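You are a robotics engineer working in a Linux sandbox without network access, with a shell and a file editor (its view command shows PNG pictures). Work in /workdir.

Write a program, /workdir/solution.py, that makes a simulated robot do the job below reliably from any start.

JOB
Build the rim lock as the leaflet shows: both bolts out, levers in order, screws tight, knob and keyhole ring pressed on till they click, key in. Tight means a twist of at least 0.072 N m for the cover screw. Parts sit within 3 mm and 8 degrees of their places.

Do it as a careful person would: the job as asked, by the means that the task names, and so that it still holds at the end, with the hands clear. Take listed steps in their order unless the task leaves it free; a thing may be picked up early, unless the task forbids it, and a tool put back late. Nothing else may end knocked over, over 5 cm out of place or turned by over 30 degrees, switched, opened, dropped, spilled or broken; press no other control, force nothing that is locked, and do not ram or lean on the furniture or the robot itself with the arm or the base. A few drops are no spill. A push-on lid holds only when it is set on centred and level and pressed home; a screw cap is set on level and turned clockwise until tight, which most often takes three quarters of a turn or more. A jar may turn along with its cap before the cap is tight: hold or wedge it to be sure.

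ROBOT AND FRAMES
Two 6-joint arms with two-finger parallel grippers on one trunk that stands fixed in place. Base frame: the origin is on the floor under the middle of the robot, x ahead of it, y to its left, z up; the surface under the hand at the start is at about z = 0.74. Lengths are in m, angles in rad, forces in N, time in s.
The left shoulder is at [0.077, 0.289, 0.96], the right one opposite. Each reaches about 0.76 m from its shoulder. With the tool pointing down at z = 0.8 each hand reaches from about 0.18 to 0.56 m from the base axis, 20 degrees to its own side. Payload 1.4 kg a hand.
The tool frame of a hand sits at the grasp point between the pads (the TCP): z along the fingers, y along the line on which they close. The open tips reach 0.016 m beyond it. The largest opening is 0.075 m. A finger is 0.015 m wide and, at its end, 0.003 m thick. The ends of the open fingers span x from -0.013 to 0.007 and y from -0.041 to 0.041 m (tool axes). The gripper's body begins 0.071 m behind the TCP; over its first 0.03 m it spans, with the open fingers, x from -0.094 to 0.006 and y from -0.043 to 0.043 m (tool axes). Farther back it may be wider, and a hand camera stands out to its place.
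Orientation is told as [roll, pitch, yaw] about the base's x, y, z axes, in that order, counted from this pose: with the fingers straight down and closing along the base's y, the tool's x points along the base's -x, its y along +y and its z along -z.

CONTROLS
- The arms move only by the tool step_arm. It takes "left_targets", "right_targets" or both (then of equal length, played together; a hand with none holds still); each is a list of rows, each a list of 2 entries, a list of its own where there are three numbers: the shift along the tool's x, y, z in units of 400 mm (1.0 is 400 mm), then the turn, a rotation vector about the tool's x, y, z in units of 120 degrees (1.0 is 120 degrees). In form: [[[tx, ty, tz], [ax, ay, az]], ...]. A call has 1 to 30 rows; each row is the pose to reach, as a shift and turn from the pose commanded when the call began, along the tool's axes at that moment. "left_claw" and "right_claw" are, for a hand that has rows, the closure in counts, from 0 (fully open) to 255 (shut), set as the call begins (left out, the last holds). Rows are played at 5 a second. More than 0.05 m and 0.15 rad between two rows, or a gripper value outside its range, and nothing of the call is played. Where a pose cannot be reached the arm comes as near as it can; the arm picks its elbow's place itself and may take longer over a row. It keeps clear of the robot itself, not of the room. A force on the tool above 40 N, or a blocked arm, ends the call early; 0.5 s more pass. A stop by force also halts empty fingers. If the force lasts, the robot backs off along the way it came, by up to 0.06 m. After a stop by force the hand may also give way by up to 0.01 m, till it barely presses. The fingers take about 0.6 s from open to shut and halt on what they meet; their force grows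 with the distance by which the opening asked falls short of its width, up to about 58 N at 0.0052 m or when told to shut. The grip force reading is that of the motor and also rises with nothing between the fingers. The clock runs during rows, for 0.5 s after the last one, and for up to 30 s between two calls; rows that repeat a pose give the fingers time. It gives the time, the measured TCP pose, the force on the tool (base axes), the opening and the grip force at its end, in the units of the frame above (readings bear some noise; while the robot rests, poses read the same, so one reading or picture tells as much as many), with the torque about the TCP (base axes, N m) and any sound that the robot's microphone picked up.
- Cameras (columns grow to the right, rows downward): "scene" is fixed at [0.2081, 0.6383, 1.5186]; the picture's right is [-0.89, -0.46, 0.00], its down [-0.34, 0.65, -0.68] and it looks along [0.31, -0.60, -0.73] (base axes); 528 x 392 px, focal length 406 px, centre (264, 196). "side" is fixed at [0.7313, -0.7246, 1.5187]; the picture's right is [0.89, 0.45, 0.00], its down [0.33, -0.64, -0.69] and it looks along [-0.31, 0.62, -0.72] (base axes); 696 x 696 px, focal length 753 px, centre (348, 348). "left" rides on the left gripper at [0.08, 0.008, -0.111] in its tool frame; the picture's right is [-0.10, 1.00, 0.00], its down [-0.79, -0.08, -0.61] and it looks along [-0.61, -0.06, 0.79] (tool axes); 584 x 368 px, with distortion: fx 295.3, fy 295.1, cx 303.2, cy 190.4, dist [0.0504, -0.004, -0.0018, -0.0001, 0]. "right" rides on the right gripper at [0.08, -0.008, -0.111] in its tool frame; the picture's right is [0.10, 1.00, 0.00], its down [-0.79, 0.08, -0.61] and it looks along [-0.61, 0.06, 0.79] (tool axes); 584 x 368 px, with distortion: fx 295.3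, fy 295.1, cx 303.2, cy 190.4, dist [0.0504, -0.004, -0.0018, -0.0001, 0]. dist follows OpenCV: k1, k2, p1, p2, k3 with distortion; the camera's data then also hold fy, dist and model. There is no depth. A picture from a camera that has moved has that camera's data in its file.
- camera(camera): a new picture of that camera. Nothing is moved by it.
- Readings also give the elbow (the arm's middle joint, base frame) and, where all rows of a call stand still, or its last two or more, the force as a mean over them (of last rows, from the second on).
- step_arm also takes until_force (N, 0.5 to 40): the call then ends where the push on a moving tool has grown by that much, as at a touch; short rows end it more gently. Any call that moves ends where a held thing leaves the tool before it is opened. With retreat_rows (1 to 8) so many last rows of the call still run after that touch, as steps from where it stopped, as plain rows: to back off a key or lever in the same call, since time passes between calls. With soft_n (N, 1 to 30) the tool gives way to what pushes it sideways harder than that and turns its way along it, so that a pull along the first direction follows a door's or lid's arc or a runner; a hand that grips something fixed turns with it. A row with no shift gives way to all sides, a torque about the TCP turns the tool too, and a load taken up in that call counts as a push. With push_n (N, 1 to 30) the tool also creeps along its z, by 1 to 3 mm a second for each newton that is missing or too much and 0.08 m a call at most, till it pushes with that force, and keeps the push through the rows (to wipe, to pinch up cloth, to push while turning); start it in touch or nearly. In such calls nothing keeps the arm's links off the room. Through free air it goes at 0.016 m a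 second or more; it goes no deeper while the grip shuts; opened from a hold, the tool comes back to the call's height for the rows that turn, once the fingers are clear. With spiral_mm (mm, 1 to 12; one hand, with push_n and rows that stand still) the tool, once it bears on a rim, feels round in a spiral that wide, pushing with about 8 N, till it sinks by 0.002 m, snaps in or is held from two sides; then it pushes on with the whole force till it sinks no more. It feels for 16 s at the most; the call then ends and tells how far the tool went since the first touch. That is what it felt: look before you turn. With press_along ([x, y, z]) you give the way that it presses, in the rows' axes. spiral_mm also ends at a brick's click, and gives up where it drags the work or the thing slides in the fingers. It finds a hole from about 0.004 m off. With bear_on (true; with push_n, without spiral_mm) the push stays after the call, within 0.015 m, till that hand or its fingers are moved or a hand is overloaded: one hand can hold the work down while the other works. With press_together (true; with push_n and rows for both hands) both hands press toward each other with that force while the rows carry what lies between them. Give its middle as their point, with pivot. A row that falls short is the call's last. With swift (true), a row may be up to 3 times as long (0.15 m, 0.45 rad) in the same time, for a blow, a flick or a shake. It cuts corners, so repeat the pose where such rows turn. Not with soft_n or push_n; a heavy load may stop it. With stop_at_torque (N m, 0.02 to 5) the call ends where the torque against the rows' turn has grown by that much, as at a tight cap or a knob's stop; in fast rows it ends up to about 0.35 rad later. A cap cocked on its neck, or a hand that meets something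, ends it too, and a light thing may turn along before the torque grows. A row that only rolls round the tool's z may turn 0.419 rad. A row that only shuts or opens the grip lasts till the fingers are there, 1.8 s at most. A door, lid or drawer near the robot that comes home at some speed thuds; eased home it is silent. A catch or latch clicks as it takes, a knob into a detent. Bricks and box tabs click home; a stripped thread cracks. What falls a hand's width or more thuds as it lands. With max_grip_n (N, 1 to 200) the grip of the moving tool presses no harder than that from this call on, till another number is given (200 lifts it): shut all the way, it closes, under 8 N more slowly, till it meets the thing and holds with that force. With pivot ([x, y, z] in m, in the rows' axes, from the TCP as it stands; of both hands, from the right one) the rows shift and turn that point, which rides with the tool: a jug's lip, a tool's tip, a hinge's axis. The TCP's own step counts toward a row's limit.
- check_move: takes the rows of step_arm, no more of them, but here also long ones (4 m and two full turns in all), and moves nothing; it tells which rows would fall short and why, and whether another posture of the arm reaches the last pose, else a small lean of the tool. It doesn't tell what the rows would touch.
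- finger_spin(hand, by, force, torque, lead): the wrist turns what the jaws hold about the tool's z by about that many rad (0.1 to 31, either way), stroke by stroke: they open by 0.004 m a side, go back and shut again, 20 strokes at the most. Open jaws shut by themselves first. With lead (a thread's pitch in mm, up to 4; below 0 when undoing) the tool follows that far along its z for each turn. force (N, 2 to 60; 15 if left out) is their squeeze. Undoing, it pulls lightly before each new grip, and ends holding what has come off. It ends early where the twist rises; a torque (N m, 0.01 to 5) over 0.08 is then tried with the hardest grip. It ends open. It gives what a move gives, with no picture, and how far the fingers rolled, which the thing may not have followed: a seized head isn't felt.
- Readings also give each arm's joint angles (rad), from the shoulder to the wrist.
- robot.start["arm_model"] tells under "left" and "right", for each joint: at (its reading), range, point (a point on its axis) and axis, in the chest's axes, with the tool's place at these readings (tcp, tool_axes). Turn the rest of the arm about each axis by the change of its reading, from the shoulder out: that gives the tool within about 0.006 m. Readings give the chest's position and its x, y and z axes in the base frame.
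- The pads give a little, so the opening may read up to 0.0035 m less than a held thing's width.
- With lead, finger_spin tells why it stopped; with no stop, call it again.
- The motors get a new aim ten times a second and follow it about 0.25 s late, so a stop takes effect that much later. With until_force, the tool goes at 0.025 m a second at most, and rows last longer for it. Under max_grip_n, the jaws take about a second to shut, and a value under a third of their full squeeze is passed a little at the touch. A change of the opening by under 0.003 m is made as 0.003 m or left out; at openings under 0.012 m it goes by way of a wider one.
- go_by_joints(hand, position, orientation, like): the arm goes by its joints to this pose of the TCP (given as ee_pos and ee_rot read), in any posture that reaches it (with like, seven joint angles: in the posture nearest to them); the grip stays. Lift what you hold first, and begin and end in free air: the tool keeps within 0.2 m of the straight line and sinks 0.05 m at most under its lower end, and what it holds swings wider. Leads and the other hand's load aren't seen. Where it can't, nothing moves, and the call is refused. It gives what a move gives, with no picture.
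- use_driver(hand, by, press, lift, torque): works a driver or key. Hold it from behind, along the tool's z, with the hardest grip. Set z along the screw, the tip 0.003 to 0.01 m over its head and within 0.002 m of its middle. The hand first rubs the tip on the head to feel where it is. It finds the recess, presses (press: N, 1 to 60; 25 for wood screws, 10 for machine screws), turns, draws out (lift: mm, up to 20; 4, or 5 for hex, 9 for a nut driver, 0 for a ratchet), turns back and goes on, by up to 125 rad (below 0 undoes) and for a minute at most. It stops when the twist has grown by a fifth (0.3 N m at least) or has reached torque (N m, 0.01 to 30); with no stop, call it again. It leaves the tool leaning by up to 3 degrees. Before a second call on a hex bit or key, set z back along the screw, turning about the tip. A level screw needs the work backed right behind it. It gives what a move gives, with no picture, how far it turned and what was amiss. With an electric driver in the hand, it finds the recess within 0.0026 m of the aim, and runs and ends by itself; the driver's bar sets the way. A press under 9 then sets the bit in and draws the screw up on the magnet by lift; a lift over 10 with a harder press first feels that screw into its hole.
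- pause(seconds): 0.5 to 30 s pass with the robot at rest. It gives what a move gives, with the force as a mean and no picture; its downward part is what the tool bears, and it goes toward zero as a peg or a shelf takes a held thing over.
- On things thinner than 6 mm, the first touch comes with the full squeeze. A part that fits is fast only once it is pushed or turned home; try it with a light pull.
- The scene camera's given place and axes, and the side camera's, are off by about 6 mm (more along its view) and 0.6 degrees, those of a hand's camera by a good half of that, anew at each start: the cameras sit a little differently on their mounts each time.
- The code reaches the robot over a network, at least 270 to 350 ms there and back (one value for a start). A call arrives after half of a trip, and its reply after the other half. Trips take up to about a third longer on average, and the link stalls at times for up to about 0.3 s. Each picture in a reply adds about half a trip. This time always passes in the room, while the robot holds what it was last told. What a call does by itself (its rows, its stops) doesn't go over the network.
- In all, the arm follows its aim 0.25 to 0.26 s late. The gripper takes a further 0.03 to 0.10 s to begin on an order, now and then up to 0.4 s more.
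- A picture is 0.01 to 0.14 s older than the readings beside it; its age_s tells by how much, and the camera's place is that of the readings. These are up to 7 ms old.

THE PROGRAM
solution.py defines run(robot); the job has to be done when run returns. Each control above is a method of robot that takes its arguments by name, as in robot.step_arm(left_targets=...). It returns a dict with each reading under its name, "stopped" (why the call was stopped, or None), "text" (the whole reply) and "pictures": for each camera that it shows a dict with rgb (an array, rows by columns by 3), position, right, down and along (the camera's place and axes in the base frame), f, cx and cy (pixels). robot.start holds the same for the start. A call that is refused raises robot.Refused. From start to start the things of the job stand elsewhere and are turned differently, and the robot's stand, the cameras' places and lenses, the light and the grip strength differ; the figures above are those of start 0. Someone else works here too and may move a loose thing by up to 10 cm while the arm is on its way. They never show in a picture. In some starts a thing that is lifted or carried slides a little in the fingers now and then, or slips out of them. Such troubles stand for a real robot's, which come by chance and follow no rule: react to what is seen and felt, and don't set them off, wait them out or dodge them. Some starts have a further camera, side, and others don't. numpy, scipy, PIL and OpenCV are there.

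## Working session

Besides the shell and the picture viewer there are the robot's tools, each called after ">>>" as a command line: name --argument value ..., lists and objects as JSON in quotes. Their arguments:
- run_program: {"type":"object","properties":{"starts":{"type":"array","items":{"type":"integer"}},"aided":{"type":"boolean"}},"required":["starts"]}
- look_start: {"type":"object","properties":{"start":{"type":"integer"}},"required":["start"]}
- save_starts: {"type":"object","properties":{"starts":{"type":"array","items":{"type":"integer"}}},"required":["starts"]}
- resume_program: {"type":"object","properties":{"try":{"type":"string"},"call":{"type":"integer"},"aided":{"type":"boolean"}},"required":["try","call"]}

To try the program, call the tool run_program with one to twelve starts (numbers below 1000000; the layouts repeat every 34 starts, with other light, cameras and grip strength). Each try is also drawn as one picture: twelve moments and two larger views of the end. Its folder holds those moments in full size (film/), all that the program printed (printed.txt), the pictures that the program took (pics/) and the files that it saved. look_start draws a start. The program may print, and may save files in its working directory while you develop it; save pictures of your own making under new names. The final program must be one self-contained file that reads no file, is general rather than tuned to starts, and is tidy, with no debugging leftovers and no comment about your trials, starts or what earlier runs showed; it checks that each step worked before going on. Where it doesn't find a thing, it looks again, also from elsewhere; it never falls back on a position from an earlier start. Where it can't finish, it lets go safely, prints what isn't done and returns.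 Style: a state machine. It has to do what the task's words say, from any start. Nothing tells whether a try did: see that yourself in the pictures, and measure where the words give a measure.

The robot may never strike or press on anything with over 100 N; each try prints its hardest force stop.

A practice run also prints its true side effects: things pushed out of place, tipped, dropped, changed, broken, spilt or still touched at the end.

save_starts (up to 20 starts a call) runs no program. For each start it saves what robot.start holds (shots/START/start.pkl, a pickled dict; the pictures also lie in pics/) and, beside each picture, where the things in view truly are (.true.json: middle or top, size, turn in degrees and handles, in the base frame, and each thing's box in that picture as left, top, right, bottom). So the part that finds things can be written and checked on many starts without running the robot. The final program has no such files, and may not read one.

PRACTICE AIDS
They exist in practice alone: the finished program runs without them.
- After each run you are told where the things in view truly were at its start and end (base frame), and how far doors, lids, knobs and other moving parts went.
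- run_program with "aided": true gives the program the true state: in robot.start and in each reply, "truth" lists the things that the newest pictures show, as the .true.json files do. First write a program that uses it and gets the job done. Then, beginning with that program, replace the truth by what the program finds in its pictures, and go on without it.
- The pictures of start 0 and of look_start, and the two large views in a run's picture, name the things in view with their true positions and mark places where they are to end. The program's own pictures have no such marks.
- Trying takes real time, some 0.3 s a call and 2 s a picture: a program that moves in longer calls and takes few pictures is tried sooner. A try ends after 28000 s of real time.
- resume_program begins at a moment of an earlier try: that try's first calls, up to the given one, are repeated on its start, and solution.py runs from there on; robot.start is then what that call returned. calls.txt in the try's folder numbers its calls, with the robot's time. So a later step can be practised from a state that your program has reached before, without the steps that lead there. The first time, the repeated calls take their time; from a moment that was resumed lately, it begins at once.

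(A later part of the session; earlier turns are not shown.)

```bash
cd /workdir && ls -la . src dev tools && wc -l src/*.py && cat src/a_head.py src/b_shape.py
```

```text
.:
total 252
drwxr-xr-x 11 agent agent   4096 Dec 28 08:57 .
drwxr-xr-x 22 root  root    4096 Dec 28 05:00 ..
drwx------  3 agent agent   4096 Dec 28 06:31 .config
-rw-r--r--  1 agent agent     41 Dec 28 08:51 .gitignore
drwxr-xr-x  4 agent agent   4096 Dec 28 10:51 bak
drwxr-xr-x  2 agent agent   4096 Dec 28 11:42 dev
drwxr-xr-x  2 agent agent   4096 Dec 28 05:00 pics
drwxr-xr-x 42 agent agent   4096 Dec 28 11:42 runs
drwxr-xr-x 36 agent agent   4096 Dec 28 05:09 shots
-rw-r--r--  1 agent agent 207966 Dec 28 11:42 solution.py
drwxr-xr-x  2 agent agent   4096 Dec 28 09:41 src
drwxr-xr-x  3 agent agent   4096 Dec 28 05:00 start0
drwxr-xr-x  2 agent agent   4096 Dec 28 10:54 tools

dev:
total 6836
drwxr-xr-x  2 agent agent    4096 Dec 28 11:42 .
drwxr-xr-x 11 agent agent    4096 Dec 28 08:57 ..
-rw-r--r--  1 agent agent    2115 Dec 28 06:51 cases.pkl
-rw-r--r--  1 agent agent    2343 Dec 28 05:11 kin0.py
-rw-r--r--  1 agent agent 6937754 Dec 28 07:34 leaflets.pkl
-rw-r--r--  1 agent agent    5142 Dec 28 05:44 params0.py
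-rw-r--r--  1 agent agent    1206 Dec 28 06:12 survey.py
-rw-r--r--  1 agent agent    7821 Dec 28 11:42 wrap.py
-rw-r--r--  1 agent agent    1919 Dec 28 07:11 x1.py
-rw-r--r--  1 agent agent     771 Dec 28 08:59 x2.py
-rw-r--r--  1 agent agent    2638 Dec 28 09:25 x3.py
-rw-r--r--  1 agent agent     170 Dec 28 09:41 x4.py
-rw-r--r--  1 agent agent    1286 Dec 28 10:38 x5.py
-rw-r--r--  1 agent agent    3146 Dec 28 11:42 x6.py

src:
total 132
drwxr-xr-x  2 agent agent  4096 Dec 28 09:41 .
drwxr-xr-x 11 agent agent  4096 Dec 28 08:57 ..
-rw-r--r--  1 agent agent  2215 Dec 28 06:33 a_head.py
-rw-r--r--  1 agent agent 11734 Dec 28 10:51 b_shape.py
-rw-r--r--  1 agent agent  4872 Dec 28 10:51 c_shapes.py
-rw-r--r--  1 agent agent  6309 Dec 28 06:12 d_view.py
-rw-r--r--  1 agent agent  3833 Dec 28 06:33 d_wfit.py
-rw-r--r--  1 agent agent  7903 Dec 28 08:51 e_find.py
-rw-r--r--  1 agent agent  3382 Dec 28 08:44 e_kin.py
-rw-r--r--  1 agent agent 15259 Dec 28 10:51 f_arm.py
-rw-r--r--  1 agent agent 11009 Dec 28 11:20 g_parts.py
-rw-r--r--  1 agent agent  4485 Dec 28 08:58 h_calib.py
-rw-r--r--  1 agent agent  7603 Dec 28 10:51 i_bench.py
-rw-r--r--  1 agent agent 10984 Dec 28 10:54 j_plan.py
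-rw-r--r--  1 agent agent  4913 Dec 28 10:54 k_hold.py
-rw-r--r--  1 agent agent  3414 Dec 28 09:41 k_screw.py
-rw-r--r--  1 agent agent  6965 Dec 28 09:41 l_job.py

tools:
total 104
drwxr-xr-x  2 agent agent 4096 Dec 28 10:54 .
drwxr-xr-x 11 agent agent 4096 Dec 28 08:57 ..
-rw-r--r--  1 agent agent 4372 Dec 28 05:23 ba.py
-rw-r--r--  1 agent agent 1691 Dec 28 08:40 calfit.py
-rw-r--r--  1 agent agent 3631 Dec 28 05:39 dimfit.py
-rw-r--r--  1 agent agent 1079 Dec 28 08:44 dry.py
-rw-r--r--  1 agent agent 2652 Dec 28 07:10 ev.py
-rw-r--r--  1 agent agent  842 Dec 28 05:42 fitparts.py
-rw-r--r--  1 agent agent 1420 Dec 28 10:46 handfit.py
-rw-r--r--  1 agent agent 3901 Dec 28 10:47 handfit2.py
-rw-r--r--  1 agent agent 1671 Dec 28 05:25 kinfit.py
-rw-r--r--  1 agent agent 1544 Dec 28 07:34 layouts.py
-rw-r--r--  1 agent agent  937 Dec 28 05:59 lib.py
-rwxr-xr-x  1 agent agent  829 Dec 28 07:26 mk.py
-rw-r--r--  1 agent agent  483 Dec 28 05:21 mont.py
-rw-r--r--  1 agent agent 1557 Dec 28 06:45 offline.py
-rw-r--r--  1 agent agent 1851 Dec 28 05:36 ortho.py
-rw-r--r--  1 agent agent  642 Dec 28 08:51 plans.py
-rw-r--r--  1 agent agent  595 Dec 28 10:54 resnap.py
-rw-r--r--  1 agent agent 2307 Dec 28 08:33 resurvey.py
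-rw-r--r--  1 agent agent 2136 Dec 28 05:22 sfm.py
-rw-r--r--  1 agent agent 1126 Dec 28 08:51 snap.py
-rw-r--r--  1 agent agent  777 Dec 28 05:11 stats.py
-rw-r--r--  1 agent agent  456 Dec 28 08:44 sub.py
-rw-r--r--  1 agent agent  565 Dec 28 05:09 truth.py
    95 src/a_head.py
   270 src/b_shape.py
    84 src/c_shapes.py
   119 src/d_view.py
    71 src/d_wfit.py
   135 src/e_find.py
    65 src/e_kin.py
   288 src/f_arm.py
   189 src/g_parts.py
    84 src/h_calib.py
   154 src/i_bench.py
   207 src/j_plan.py
   104 src/k_hold.py
    68 src/k_screw.py
   156 src/l_job.py
  2089 total
"""Builds the rim lock with two arms, guided by the hand cameras.

Lengths are in millimetres and poses are 4x4 matrices in the robot's base frame.
"""
import itertools
from dataclasses import dataclass, field

import cv2
import numpy as np
from scipy import ndimage
from scipy.spatial import ConvexHull
from scipy.spatial.transform import Rotation

TABLE = 740.0
X, Y, Z = np.eye(3)
HAND_DOWN = np.diag([-1.0, 1.0, -1.0])


class Setback(Exception):
    """A step did not work out; the state machine may try it again."""


# ---------------------------------------------------------------- poses

def unit(v):
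    return v / (np.linalg.norm(v, axis=-1, keepdims=True) + 1e-12)


def rot(vector):
    return Rotation.from_rotvec(vector).as_matrix()


def turn(axis, degrees):
    return rot(np.asarray(axis) * np.radians(degrees))


def rotvec(matrix):
    return Rotation.from_matrix(matrix).as_rotvec()


def pose(p=(0, 0, 0), r=None):
    t = np.eye(4)
    t[:3, 3] = p
    if r is not None:
        t[:3, :3] = r
    return t


def flat(x, y, z, yaw=0.0):
    return pose((x, y, z), turn(Z, yaw))


def inv(t):
    return pose(-t[:3, :3].T @ t[:3, 3], t[:3, :3].T)


def apply(t, points):
    return np.asarray(points) @ t[:3, :3].T + t[:3, 3]


def apply_each(poses, points):
    return points @ np.swapaxes(poses[..., :3, :3], -1, -2) + poses[..., None, :3, 3]


def shifted(t, by):
    return pose(t[:3, 3] + by, t[:3, :3])


def nudged(t, twist, about):
    """Shifts t by twist[:3] and turns it by twist[3:] round the point `about`."""
    r = rot(twist[3:])
    return pose(about + twist[:3] + r @ (t[:3, 3] - about), r @ t[:3, :3])


def twist_between(a, b, point):
    """The shift of a point of a thing, and its turn, as it goes from pose a to pose b."""
    return np.r_[apply(b, point) - apply(a, point), rotvec(b[:3, :3] @ a[:3, :3].T)]


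def angle_between(a, b):
    return np.degrees(np.linalg.norm(rotvec(a[:3, :3] @ b[:3, :3].T)))


def heading(v):
    return np.degrees(np.arctan2(v[1], v[0]))


def steps(limit, step):
    return np.arange(-int(limit / step), int(limit / step) + 1) * step


def sigmas(shift, degrees):
    return np.r_[np.ones(3) * shift, np.radians(np.ones(3) * degrees)]


# ---------------------------------------------------------------- solid shapes

def arc(x, y, radius, start=0, end=360):
    count = max(3, int(abs(end - start) / 15) + 1)
    angles = np.radians(np.linspace(start, end, count))
    points = np.c_[x + radius * np.cos(angles), y + radius * np.sin(angles)]
    return [tuple(p) for p in (points[:-1] if abs(end - start) == 360 else points)]


def rect(x0, x1, y0, y1, radius=0.0):
    if not radius:
        return [(x0, y0), (x1, y0), (x1, y1), (x0, y1)]
    r = radius
    return (arc(x0 + r, y0 + r, r, 180, 270) + arc(x1 - r, y0 + r, r, 270, 360)
            + arc(x1 - r, y1 - r, r, 0, 90) + arc(x0 + r, y1 - r, r, 90, 180))


def encloses(loop, u, v):
    inside = np.zeros(np.broadcast(u, v).shape, bool)
    for (u0, v0), (u1, v1) in zip(loop, np.roll(loop, -1, 0)):
        if v0 != v1:
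            inside ^= ((v0 > v) != (v1 > v)) & (u < u0 + (v - v0) * (u1 - u0) / (v1 - v0))
    return inside


def sides(loop):
    """Yields each side of a loop with its outward normal and that of the side before."""
    ends = np.roll(loop, -1, 0)
    normals = unit((ends - loop)[:, ::-1] * (1, -1))
    return zip(loop, ends, normals, np.roll(normals, 1, 0))


def between(a, b, spacing=1.0):
    count = max(1, round(np.linalg.norm(b - a) / spacing))
    return a + (b - a) * ((np.arange(count) + 0.5) / count)[:, None]


def crease(a, b, normal, other):
    """Rows of point, tangent and the normals of the two faces that meet there."""
    a, b = np.asarray(a, float), np.asarray(b, float)
    return [np.r_[p, unit(b - a), normal, other] for p in between(a, b)]


class Prism:
    """An outline (anticlockwise) with holes, drawn out along z."""

    def __init__(self, outline, z0, z1, holes=()):
        self.loops = [np.array(outline, float)] + [np.array(h, float)[::-1] for h in holes]
        self.low = np.r_[self.loops[0].min(0), z0]
        self.high = np.r_[self.loops[0].max(0), z1]

    def contains(self, x, y, z):
        inside = np.logical_xor.reduce([encloses(loop, x, y) for loop in self.loops])
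        return inside & (z > self.low[2]) & (z < self.high[2])

    def corners(self):
        return np.array([(*p, z) for p in self.loops[0] for z in (self.low[2], self.high[2])])

    def creases(self):
        z0, z1 = self.low[2], self.high[2]
        rows = []
        for a, b, normal, before in itertools.chain(*map(sides, self.loops)):
            rows += crease([*a, z1], [*b, z1], [*normal, 0], Z)
            rows += crease([*a, z0], [*b, z0], [*normal, 0], -Z)
            if normal @ before < 0.8:
                rows += crease([*a, z0], [*a, z1], [*normal, 0], [*before, 0])
        return rows

    def horizon(self, eye):
        return np.zeros((0, 9))


class Lathe:
    """A profile of (radius, z), anticlockwise, swept round an upright axis."""

    def __init__(self, profile, x=0.0, y=0.0):
        self.profile = np.array(profile, float)
        self.centre = np.array([x, y, 0.0])
        radius = self.profile[:, 0].max()
        self.low = self.centre + (-radius, -radius, self.profile[:, 1].min())
        self.high = self.centre + (radius, radius, self.profile[:, 1].max())
        self.skin = np.array([[*p, *normal] for a, b, normal, _ in sides(self.profile)
                              for p in between(a, b) if abs(normal[0]) > 0.05 and p[0] > 0])

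    def contains(self, x, y, z):
        return encloses(self.profile, np.hypot(x - self.centre[0], y - self.centre[1]) + 1e-6, z)

    def corners(self):
        return np.array([(*p, z) for radius, z in self.profile for p in arc(*self.centre[:2], radius)])

    def creases(self):
        rows = []
        for (radius, z), _, normal, before in sides(self.profile):
            if radius > 0 and normal @ before < 0.85:
                for a in np.linspace(0, 2 * np.pi, int(6.3 * radius) + 1, endpoint=False):
                    out = np.array([np.cos(a), np.sin(a), 0])
                    rows.append(np.r_[self.centre + out * radius + Z * z, -out[1], out[0], 0,
                                      out * normal[0] + Z * normal[1], out * before[0] + Z * before[1]])
        return rows

    def horizon(self, eye):
        """Rows of point, tangent and normal where the surface turns away from the eye."""
        eye = eye - self.centre
        radius, z, n_out, n_up = self.skin.T
        cosine = (radius * n_out + (z - eye[2]) * n_up) / (n_out * (np.hypot(*eye[:2]) + 1e-6))
        keep = np.tile(np.abs(cosine) < 1, 2)
        swing = np.arccos(np.clip(cosine, -1, 1))
        a = (np.arctan2(eye[1], eye[0]) + np.r_[swing, -swing])[keep]
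        radius, z, n_out, n_up = np.tile(self.skin, (2, 1))[keep].T[..., None]
        out = np.c_[np.cos(a), np.sin(a), 0 * a]
        points, normals = out * radius + Z * z, out * n_out + Z * n_up
        return np.c_[points + self.centre, unit(np.cross(normals, points - eye)), normals]


class Wire:
    """A round wire along a line of closely spaced points."""

    def __init__(self, points, radius):
        self.points, self.radius = np.array(points), radius
        self.low, self.high = self.points.min(0) - radius, self.points.max(0) + radius

    def contains(self, x, y, z):
        return np.any([(x - a) ** 2 + (y - b) ** 2 + (z - c) ** 2 < self.radius ** 2
                       for a, b, c in self.points], axis=0)

    def corners(self):
        return self.points

    def creases(self):
        return []

    def horizon(self, eye):
        along = unit(np.gradient(self.points, axis=0))
        normals = unit(np.cross(along, eye - self.points))
        return np.vstack([np.c_[self.points + s * self.radius * normals, along, s * normals] for s in (1, -1)])


class Hull:
    """The convex hull of some points."""

    def __init__(self, points):
        self.hull = ConvexHull(points)
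        self.low, self.high = self.hull.min_bound, self.hull.max_bound

    def contains(self, x, y, z):
        return np.all([a * x + b * y + c * z + d < 0 for a, b, c, d in self.hull.equations], axis=0)

    def corners(self):
        return self.hull.points

    def creases(self):
        rows, hull = [], self.hull
        for i, neighbours in enumerate(hull.neighbors):
            for k, j in enumerate(neighbours):
                if i < j and hull.equations[i, :3] @ hull.equations[j, :3] < 0.85:
                    a, b = hull.points[np.delete(hull.simplices[i], k)]
                    rows += crease(a, b, hull.equations[i, :3], hull.equations[j, :3])
        return rows

    def horizon(self, eye):
        return np.zeros((0, 9))


def box(x0, x1, y0, y1, z0, z1):
    return Prism(rect(x0, x1, y0, y1), z0, z1)


def post(x, y, radius, z0, z1, bore=0.0, chamfer=0.0):
    top = [(radius, z1 - chamfer), (radius - chamfer, z1)] if chamfer else [(radius, z1)]
    return Lathe([(bore, z0), (radius, z0), *top, (bore, z1)], x, y)


class Shape:
    """A union of solids: its edges for the cameras, its voxels for hiding and clearance."""
    VOXEL = 0.5
    REACH = 12

    def __init__(self, *solids):
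        self.solids = solids
        self.low = np.min([s.low for s in solids], axis=0)
        self.high = np.max([s.high for s in solids], axis=0)
        self.centre = (self.low + self.high) / 2
        self.radius = np.linalg.norm(self.high - self.centre)
        self.origin = np.floor(self.low) - 1
        self.voxels = np.zeros((np.ceil(self.high + 1 - self.origin) / self.VOXEL).astype(int), bool)
        for solid in solids:
            first, last = (((v - self.origin) / self.VOXEL).astype(int) for v in (solid.low, solid.high))
            block = tuple(slice(a, b + 1) for a, b in zip(first, last))
            self.voxels[block] |= solid.contains(*[o + (i + 0.5) * self.VOXEL
                                                   for o, i in zip(self.origin, np.ogrid[block])])
        self.creases = self._outer_creases()
        self.corners = [solid.corners() for solid in solids]
        coarse = np.pad(self.voxels[::2, ::2, ::2], self.REACH)
        self.gaps = (ndimage.distance_transform_edt(~coarse) - 0.5).astype(np.float16)
        self.skin = np.argwhere(coarse & ~ndimage.binary_erosion(coarse)) - self.REACH + 0.25 + self.origin
        self.skin = self.skin[np.random.default_rng(0).permutation(len(self.skin))[:600]]

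    def some(self, count):
        """Points spread over the surface."""
        return self.skin[:count]

    def _outer_creases(self):
        """Keeps the ridges and furrows of the union and drops the seams between solids."""
        rows = np.array([row for solid in self.solids for row in solid.creases()]).reshape(-1, 12)
        points, a, b = rows[:, :3], rows[:, 6:9], rows[:, 9:]
        across, out = unit(a - b), unit(a + b)
        filled = [np.any([s.contains(*(points + 0.2 * d).T) for s in self.solids], axis=0)
                  for d in (out, across, -across)]
        ridge = ~filled[0] & ~filled[1] & ~filled[2]
        furrow_a, furrow_b = filled[0] & ~filled[1] & filled[2], filled[0] & filled[1] & ~filled[2]
        rows[furrow_a, 9:] *= -1
        rows[furrow_b, 6:9] *= -1
        return rows[ridge | furrow_a | furrow_b]

    def edges(self, eye):
        """Rows of point, tangent and outward direction of the edges that face the eye."""
        c = self.creases
        sight = unit(eye - c[:, :3])
        facing = np.maximum((c[:, 6:9] * sight).sum(1), (c[:, 9:] * sight).sum(1)) > 0.03
        c = c[facing]
        return np.vstack([np.c_[c[:, :6], unit(c[:, 6:9] + c[:, 9:])]] + [s.horizon(eye) for s in self.solids])

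    def hides(self, points, eye):
        """Tells which of the points the shape hides from the eye."""
        sight = unit(eye - points) + 1e-9
        spans = (np.array([self.low, self.high])[:, None] - points) / sight
        enter, leave = np.maximum(spans.min(0).max(1), 0.5), spans.max(0).min(1)
        hidden = enter < leave
        if hidden.any():
            steps = np.arange(0, (leave - enter)[hidden].max(), 0.8)
            depth = np.minimum(enter[hidden, None] + steps, leave[hidden, None])
            cells = (points[hidden, None] - self.origin + sight[hidden, None] * depth[..., None]) / self.VOXEL
            hidden[hidden] = self.voxels[tuple(cells.astype(np.int32).T)].any(0)
        return hidden

    def gap(self, points):
        """Distance of each point from the shape, cut off at REACH."""
        cells = np.rint(points - self.origin + self.REACH - 0.25).astype(int)
        near = ((cells >= 0) & (cells < self.gaps.shape)).all(-1)
        gaps = np.full(near.shape, float(self.REACH))
        gaps[near] = np.minimum(self.gaps[tuple(cells[near].T)], self.REACH)
        return gaps


class Sketch:
    """Lines that are always in plain sight."""

    def __init__(self, *lines):
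        self.rows = np.array([np.r_[p, unit(b - a), 0, 0, 0] for line in map(np.array, lines)
                              for a, b in zip(line, line[1:]) for p in between(a, b, 0.7)])

    def edges(self, eye):
        return self.rows

    def hides(self, points, eye):
        return np.zeros(len(points), bool)


def gaps(points, things):
    """The least distance of each point from some things, each given as a shape and its pose."""
    least = np.full(points.shape[:-1], float(Shape.REACH))
    low, high = (extreme(points.reshape(-1, 3), axis=0, initial=start) for extreme, start in ((np.min, 1e4), (np.max, -1e4)))
    for shape, where in things:
        middle, radius = apply(where, shape.centre), shape.radius + Shape.REACH
        if np.linalg.norm(middle - np.clip(middle, low, high)) < radius:
            near = ((points - middle) ** 2).sum(-1) < radius ** 2
            least[near] = np.minimum(least[near], shape.gap(apply(inv(where), points[near])))
    return least
```

```bash
cd /workdir && cat src/c_shapes.py src/d_view.py src/d_wfit.py
```

```text
# ---------------------------------------------------------------- the things on the bench
# The case's frame has its origin on the table, x toward the bolts and y toward the keyhole.

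PIVOT, HUB, KEYHOLE, RING_SEAT = (-18, 12), (-44, -18), (8, 33), (8, 37)
SCREW_HOLES, DOWELS = ((-60, 30), (58, 43)), ((-26, 46), (-66, -46))
LATCH_LINE, FLOOR, RIM, LID = -38, 12, 31, 34
WIDEST = 75.0
LEAFLET_FOOT, LEAFLET_SLOPE = 550, 0.55    # it leans back, and stands no nearer than that
# Sections through a finger, in the tool's frame: z, x from, x to, y from, y to.
FINGER = np.array([(16, -5.2, 5.7, 0, 2.7), (-11.4, -29.6, 6.1, 0, 7.3), (-50, -63.5, 6.8, 3, 22.8),
                   (-65, -63.5, 8, 3, 24)])


def case_shape():
    wall = (arc(73, 54, 2, 0, 90) + arc(-73, 54, 2, 90, 180) + arc(-73, -54, 2, 180, 270) + arc(73, -54, 2, 270, 360)
            + [(75, -48.9), (71, -48.9), (71, -52), (-71, -52), (-71, 52), (71, 52), (71, 24.9), (75, 24.9)])
    solids = [Prism(rect(-100, 100, -75, 75, 5), 0, 8), box(-89, -77, -20, 20, 8, 16),
              Prism(rect(-75, 75, -56, 56, 2), 8, FLOOR), Prism(wall, FLOOR, RIM), box(71, 75, -27.1, -0.9, FLOOR, RIM),
              post(*PIVOT, 2.7, FLOOR, 30.5, chamfer=0.6), post(-35.6, -48, 2, FLOOR, 26),
              post(*KEYHOLE, 6, FLOOR, 17, bore=3.9), post(*HUB, 12, FLOOR, 16, bore=10)]
    solids += [post(*xy, 5.9, FLOOR, RIM, bore=2.7) for xy in SCREW_HOLES]
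    solids += [post(*xy, 2.4, FLOOR, 35.2, chamfer=0.6) for xy in DOWELS]
    for s in (1, -1):
        solids += [box(x, x + 24, *sorted((s * 57.4, s * 70.2)), 8, 16) for x in (-64, 40)]
        solids += [box(26, 50, *sorted((LATCH_LINE + s * 6.8, LATCH_LINE + s * 10)), FLOOR, 19.5),
                   box(20, 26, *sorted((LATCH_LINE + s * 5.4, LATCH_LINE + s * 10)), FLOOR, 27)]
    return Shape(*solids)


def cover_shape():
    keyhole = arc(*KEYHOLE, 3.95, 127, 413) + [(10.4, 45.6), (5.6, 45.6)]
    holes = [arc(*xy, 3.1) for xy in SCREW_HOLES + DOWELS] + [keyhole, arc(*HUB, 6.25)]
    return Shape(Prism(rect(-75, 75, -56, 56, 2), 0, 3, holes), post(*HUB, 11.9, 3, 14.5, bore=6.25),
                 Prism(arc(*RING_SEAT, 11.9), 3, 7.2, [keyhole]))


def lever_shape():
    outline = (arc(0, 0, 9.5, 98, 262) + [(32.5, -14)] + arc(61, -11, 3, 270, 360) + arc(61, 11, 3, 0, 90)
               + [(33.5, 14), (30, 10.2), (26.5, 9.2), (23, 10.2), (20.3, 12.3)])
    return Shape(Prism(outline, 0, 3, [arc(0, 0, 3.35), rect(34.3, 41.8, -5.6, 5.6), rect(48.3, 56, -5.6, 5.6)]))


def key_shape():
    a = np.linspace(0, 2 * np.pi, 76)
    return Shape(post(0, 0, 3, 0, 63), box(-1.5, 1.5, 0, 11, 5.7, 17.7),
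                 Wire(np.c_[14.2 * np.sin(a), 0 * a, 73.5 - 9.7 * np.cos(a)], 1.8))


def knob_shape():
    a = np.radians(np.linspace(-90, 90, 25))
    return Shape(post(0, 0, 11.2, 0, 30), Lathe(np.c_[24.4 * np.cos(a), 32.3 + 16 * np.sin(a)]))


def finger_shape(side):
    """One finger with its pad at y = 0."""
    corners = [[(x, side * y, z) for x in (x0, x1) for y in (y0, y1)] for z, x0, x1, y0, y1 in FINGER]
    return Shape(*[Hull(a + b) for a, b in zip(corners, corners[1:])])


def open_jaws(sign):
    """The outline of the open fingers and of the rails behind them, as the hand's own camera sees it."""
    finger = np.array([(-52.82, 39.7, -38), (-17.71, 37.5, 2.04), (-5.02, 37.5, 16.05), (5.71, 37.5, 16.05),
                       (5.71, 40.17, 16.05), (6.08, 44.77, -11.34), (6.56, 55.82, -39)])
    return Sketch(finger, finger * (1, -1, 1), [(8.21, sign * y, -64.24) for y in (4, 28)],
                  [(0.86, sign * y, -70.49) for y in (-6, -20)])


CASE, COVER, LEVER, KEY, KNOB = case_shape(), cover_shape(), lever_shape(), key_shape(), knob_shape()
RACK = Shape(box(-18, 72, -145, 145, 0, 6), box(14.8, 19.2, -140, 140, 6, 14), box(55, 59.5, -140, 140, 6, 14))
STAND = Shape(box(-60, 20, -22, 22, 0, 18), box(20, 100.5, -22, 22, 0, 11))
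DEADBOLT = Shape(Prism(rect(-9.5, 70.5, -10, 10), 0, 3, [arc(0, 0, 3.6, 90, 270) + arc(13.5, 0, 3.6, -90, 90)]),
                 box(70.5, 106.6, -12, 12, 0, 16), box(49.8, 53.8, -2, 2, 3, 19))
LATCH = Shape(box(0, 5.2, -5, 5, 0, 15.5), box(5.2, 110.5, -5, 5, 0, 3.5),
              Prism([(110.5, -10), (132.4, -10), (144.5, 6), (144.5, 10), (110.5, 10)], 0, 16))
FOLLOWER = Shape(post(0, 0, 8.9, 0, 18, bore=7), Prism(arc(0, 0, 8), 0, 18, [rect(-4.5, 4.5, -4.5, 4.5)]),
                 box(8, 31, -3.5, 3.5, 7, 12))
SPRING = Shape(post(0, 0, 5.6, -13.5, 13.5, bore=3.9))
SCREW = Shape(post(0, 0, 2.45, 0, 14), post(0, 0, 4.4, 14, 17.8, chamfer=0.6))
SPINDLE = Shape(box(-4, 4, -4, 4, 0, 34), post(0, 0, 3.85, 34, 54, chamfer=1))
ROSE = Shape(Lathe([(12.45, 0), (23, 0), (23, 2.2), (20.9, 4.9), (17, 7.2), (12.45, 7.6)]))
RING = Shape(post(0, 0, 16, 0, 9, bore=12.7))
FINGERS = {side: finger_shape(side) for side in (1, -1)}
PALM = Shape(box(-94, 9, -46, 46, -100, -50))
# ---------------------------------------------------------------- pictures and edge fitting

def sample(image, uv):
    """Bilinear samples of an image at an array of pixel positions."""
    count = uv[..., 0].size
    grid = np.zeros((count // 1024 + 1, 1024, 2), np.float32)
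    grid.reshape(-1, 2)[:count] = uv.reshape(-1, 2)
    values = cv2.remap(image, grid, None, cv2.INTER_LINEAR, borderMode=cv2.BORDER_REPLICATE)
    return values.reshape(-1, *image.shape[2:])[:count].reshape(uv.shape[:-1] + image.shape[2:])


class View:
    """One picture of a hand camera, with the camera's pose and the hand's own shapes in its frame."""
    COLOURS = np.array([[0.3, 0.55, 0.15], [0.6, -0.6, 0.0], [0.4, 0.4, -0.8]], np.float32)

    def __init__(self, picture, camera=None):
        self.picture, self.rgb = picture, picture["rgb"]
        self.focal = np.array([picture["f"], picture["fy"]])
        self.middle = np.array([picture["cx"], picture["cy"]]) - 0.5
        self.distortion = np.array(picture["dist"])
        self.camera = camera
        self.hand = []
        self._slopes = {}
        self.materials = None

    @property
    def eye(self):
        return self.camera[:3, 3]

    def project(self, points):
        """Pixel positions; points out of sight land far outside the picture."""
        local = (points - self.eye) @ self.camera[:3, :3]
        xy = local[..., :2] / np.maximum(local[..., 2:], 1e-3)
        xy = np.clip(xy, -2, 2)
        x, y = xy[..., 0], xy[..., 1]
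        k1, k2, p1, p2 = self.distortion[:4]
        r = x * x + y * y
        skew = np.stack([2 * p1 * x * y + p2 * (r + 2 * x * x), p1 * (r + 2 * y * y) + 2 * p2 * x * y], -1)
        return (xy * (1 + k1 * r + k2 * r * r)[..., None] + skew) * self.focal + self.middle

    def rays(self, uv):
        """Directions, in the camera's axes, of some pixels."""
        xy = cv2.undistortPoints(((uv - self.middle) / self.focal)[:, None], np.eye(3), self.distortion)
        return np.c_[xy[:, 0], np.ones(len(uv))]

    def shows(self, uv, margin=3):
        return ((uv > margin) & (uv < np.array(self.rgb.shape[1::-1]) - 1 - margin)).all(-1)

    def tints(self, blur):
        """Log of brightness, of green over red and of blue over green at each pixel."""
        r, g, b = np.moveaxis(np.log(cv2.GaussianBlur(self.rgb.astype(np.float32), (0, 0), blur) + 8), -1, 0)
        return np.dstack([(r + g + b) / 3, g - r, b - g])

    def slopes(self, cue, coarse):
        """Gradients as a tensor per pixel, scaled so that the picture's grain is about 1.

        The cue "shade" takes brightness and colour, "tint" only the table's green, which
        passes over the highlights on steel.
        """
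        if (cue, coarse) not in self._slopes:
            if cue == "shade":
                image = cv2.GaussianBlur(self.rgb.astype(np.float32), (0, 0), 0.7) @ self.COLOURS.T
                least = 0.004 * cv2.GaussianBlur(image[..., 0], (0, 0), 4)[..., None] + 0.1
            else:
                image, least = self.tints(0.9)[..., 1:] * np.float32([1, 0]), 0.002
            gx, gy = (cv2.Scharr(image, cv2.CV_32F, *d) / 32 for d in ((1, 0), (0, 1)))
            scale = np.hypot(1.5 * np.median(np.abs(gx[:150:2, ::2]), axis=(0, 1)), least).astype(np.float32) * 1.7
            gx, gy = gx / scale, gy / scale
            tensor = np.dstack([(gx * gx).sum(2), (gx * gy).sum(2), (gy * gy).sum(2)])
            if coarse:
                tensor = cv2.GaussianBlur(tensor / (1 + (tensor[..., :1] + tensor[..., 2:]) / 30), (0, 0), 1.0)
            self._slopes[cue, coarse] = tensor
        return self._slopes[cue, coarse]

    def contrast(self, uv, normals, cue, coarse=False):
        """Strength of the edge that runs across each normal, less that of one along it."""
        xx, xy, yy = np.moveaxis(sample(self.slopes(cue, coarse), uv), -1, 0)
        u, v = np.moveaxis(normals.astype(np.float32), -1, 0)
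        across = np.maximum(xx * (u * u) + xy * (2 * u * v) + yy * (v * v), 0)
        return np.maximum(np.sqrt(across) - np.sqrt(np.maximum(xx + yy - across, 0)), 0)

    def hand_shapes(self):
        return [(shape, self.camera @ where) for shape, where in self.hand]

    def sees(self, points, things=()):
        """Tells which points lie in the picture, hidden neither by the hand nor by the things."""
        seen = self.shows(self.project(points))
        for shape, where in [*self.hand_shapes(), *things]:
            back = inv(where)
            seen[seen] = ~shape.hides(apply(back, points[seen]), apply(back, self.eye))
        return seen

    def visible_edges(self, shape, where, others=(), most=10000):
        """Points and tangents, in the shape's frame, of its edges that this picture shows."""
        rows = shape.edges(apply(inv(where), self.eye))
        rows = rows[::len(rows) // most + 1]
        probes = apply(where, rows[:, :3] + 0.5 * rows[:, 6:])
        rows = rows[self.sees(probes, [(shape, where), *others]) & (probes[:, 2] > TABLE - 3)]
        return rows[:, :3], rows[:, 3:6]

    def outline(self, points, tangents):
        """Pixel positions, unit normals and lengths in pixels of edge pieces."""
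        uv = self.project(points)
        along = self.project(points + tangents) - uv
        return uv, unit(along[..., ::-1] * (1, -1)), np.linalg.norm(along, axis=-1)

    def edge_offsets(self, uv, normals, spread, cue):
        """How far along each normal the picture's nearest edge lies, and how far to trust it."""
        steps = np.arange(-np.ceil(2.5 * spread + 1), np.ceil(2.5 * spread + 1) + 0.1, 0.5)
        across = normals[:, None]
        line, along = uv[:, None] + across * steps[:, None], across[..., ::-1] * (1, -1)
        profile = sum(self.contrast(line + s * along, across, cue) for s in (-1, 0, 1)) / 3
        before, here, after = profile[:, :-4], profile[:, 2:-2], profile[:, 4:]
        peak = (here >= profile[:, 1:-3]) & (here > profile[:, 3:-1]) & (here > np.maximum(before, after))
        offsets = steps[2:-2] + 0.5 * (after - before) / np.maximum(2 * here - before - after, 1e-6)
        votes = peak * np.sqrt(here) * here ** 2 / (here ** 2 + 6) * np.exp(-0.5 * (offsets / spread) ** 2)
        return (votes * np.where(peak, offsets, 0)).sum(1) / (votes.sum(1) + 1e-9), votes.sum(1) / (votes.sum(1) + 0.7)



def twist_about(frame, twist):
    """The motion, in the base frame, of a twist given in the axes of `frame`."""
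    return frame @ pose(twist[:3], rot(twist[3:])) @ inv(frame)


def pixel_motion(view, points, frame):
    """How the points' pixels move with each of the six parts of a twist."""
    axes = frame[:3, :3].T
    moves = [*axes, *np.cross(axes[:, None], points - frame[:3, 3])]
    uv = view.project(points)
    return np.stack([(view.project(points + 1e-3 * move) - uv) * 1e3 for move in moves], -1)


class Match:
    """Lays a shape's edges over those in some pictures."""

    def __init__(self, views, shape, others=(), cue="shade"):
        self.views, self.shape, self.others, self.cue = views, shape, others, cue
        self.covariance = None

    def _edges(self, where, most):
        """For each picture, up to `most` of the visible edge pieces in the shape's own frame."""
        for view in self.views:
            points, tangents = view.visible_edges(self.shape, where, self.others, most)
            if len(points) > 5:
                yield view, points, tangents

    def search(self, guess, frame, *ranges):
        """The best of the poses on a grid of twists (six ranges, in mm and degrees) about `frame`."""
        twists = np.array(list(itertools.product(*ranges))) * sigmas(1, 1)
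        total = -1e-4 * np.linalg.norm(twists, axis=1)
        for view, points, tangents in self._edges(guess, 500):
            points, tangents = apply(guess, points), tangents @ guess[:3, :3].T
            uv, normals, lengths = view.outline(points, tangents)
            motion = pixel_motion(view, points, frame).reshape(-1, 6)
            for chunk in np.array_split(np.arange(len(twists)), len(twists) // 2000 + 1):
                moved = uv + (twists[chunk] @ motion.T).reshape(len(chunk), -1, 2)
                contrast = view.contrast(moved, normals, self.cue, coarse=True)
                total[chunk] += (contrast / (contrast + 2)) @ np.minimum(lengths, 1.5)
        return twist_about(frame, twists[total.argmax()]) @ guess

    def refine(self, guess, frame, doubt, spreads=(2.5, 1.5, 1, 0.7, 0.7)):
        """Least-squares pose near the guess; `doubt` holds the guess's spread in the axes of `frame`."""
        twist, where = np.zeros(6), guess
        for step, spread in enumerate(spreads):
            if step in (0, len(spreads) - 2):
                edges = list(self._edges(where, 2500))
            normal, pull = np.diag(doubt ** -2.0), -twist / doubt ** 2
            for view, points, tangents in edges:
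                points = apply(where, points)
                uv, normals, lengths = view.outline(points, tangents @ where[:3, :3].T)
                offsets, trust = view.edge_offsets(uv, normals, spread, self.cue)
                rows = np.einsum("nik,ni->nk", pixel_motion(view, points, frame), normals)
                weights = trust * np.minimum(lengths, 1.5) / (2 + spread ** 2)
                normal += (rows.T * weights) @ rows
                pull += rows.T @ (weights * offsets)
            twist += np.linalg.solve(normal, pull * (1.5 if step < len(spreads) - 1 else 1))
            where = twist_about(frame, twist) @ guess
        axes = np.kron(np.eye(2), frame[:3, :3])
        self.covariance = axes @ np.linalg.inv(normal) @ axes.T
        return where

    def score(self, where):
        """The share, from 0 to 1, of the shape's visible edges that the pictures bear out."""
        found, expected = 0.0, 15.0
        for view, points, tangents in self._edges(where, 1500):
            uv, normals, lengths = view.outline(apply(where, points), tangents @ where[:3, :3].T)
            found += view.edge_offsets(uv, normals, 0.7, self.cue)[1] @ np.minimum(lengths, 1.5)
            expected += np.minimum(lengths, 1.5).sum()
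        return found / expected
```

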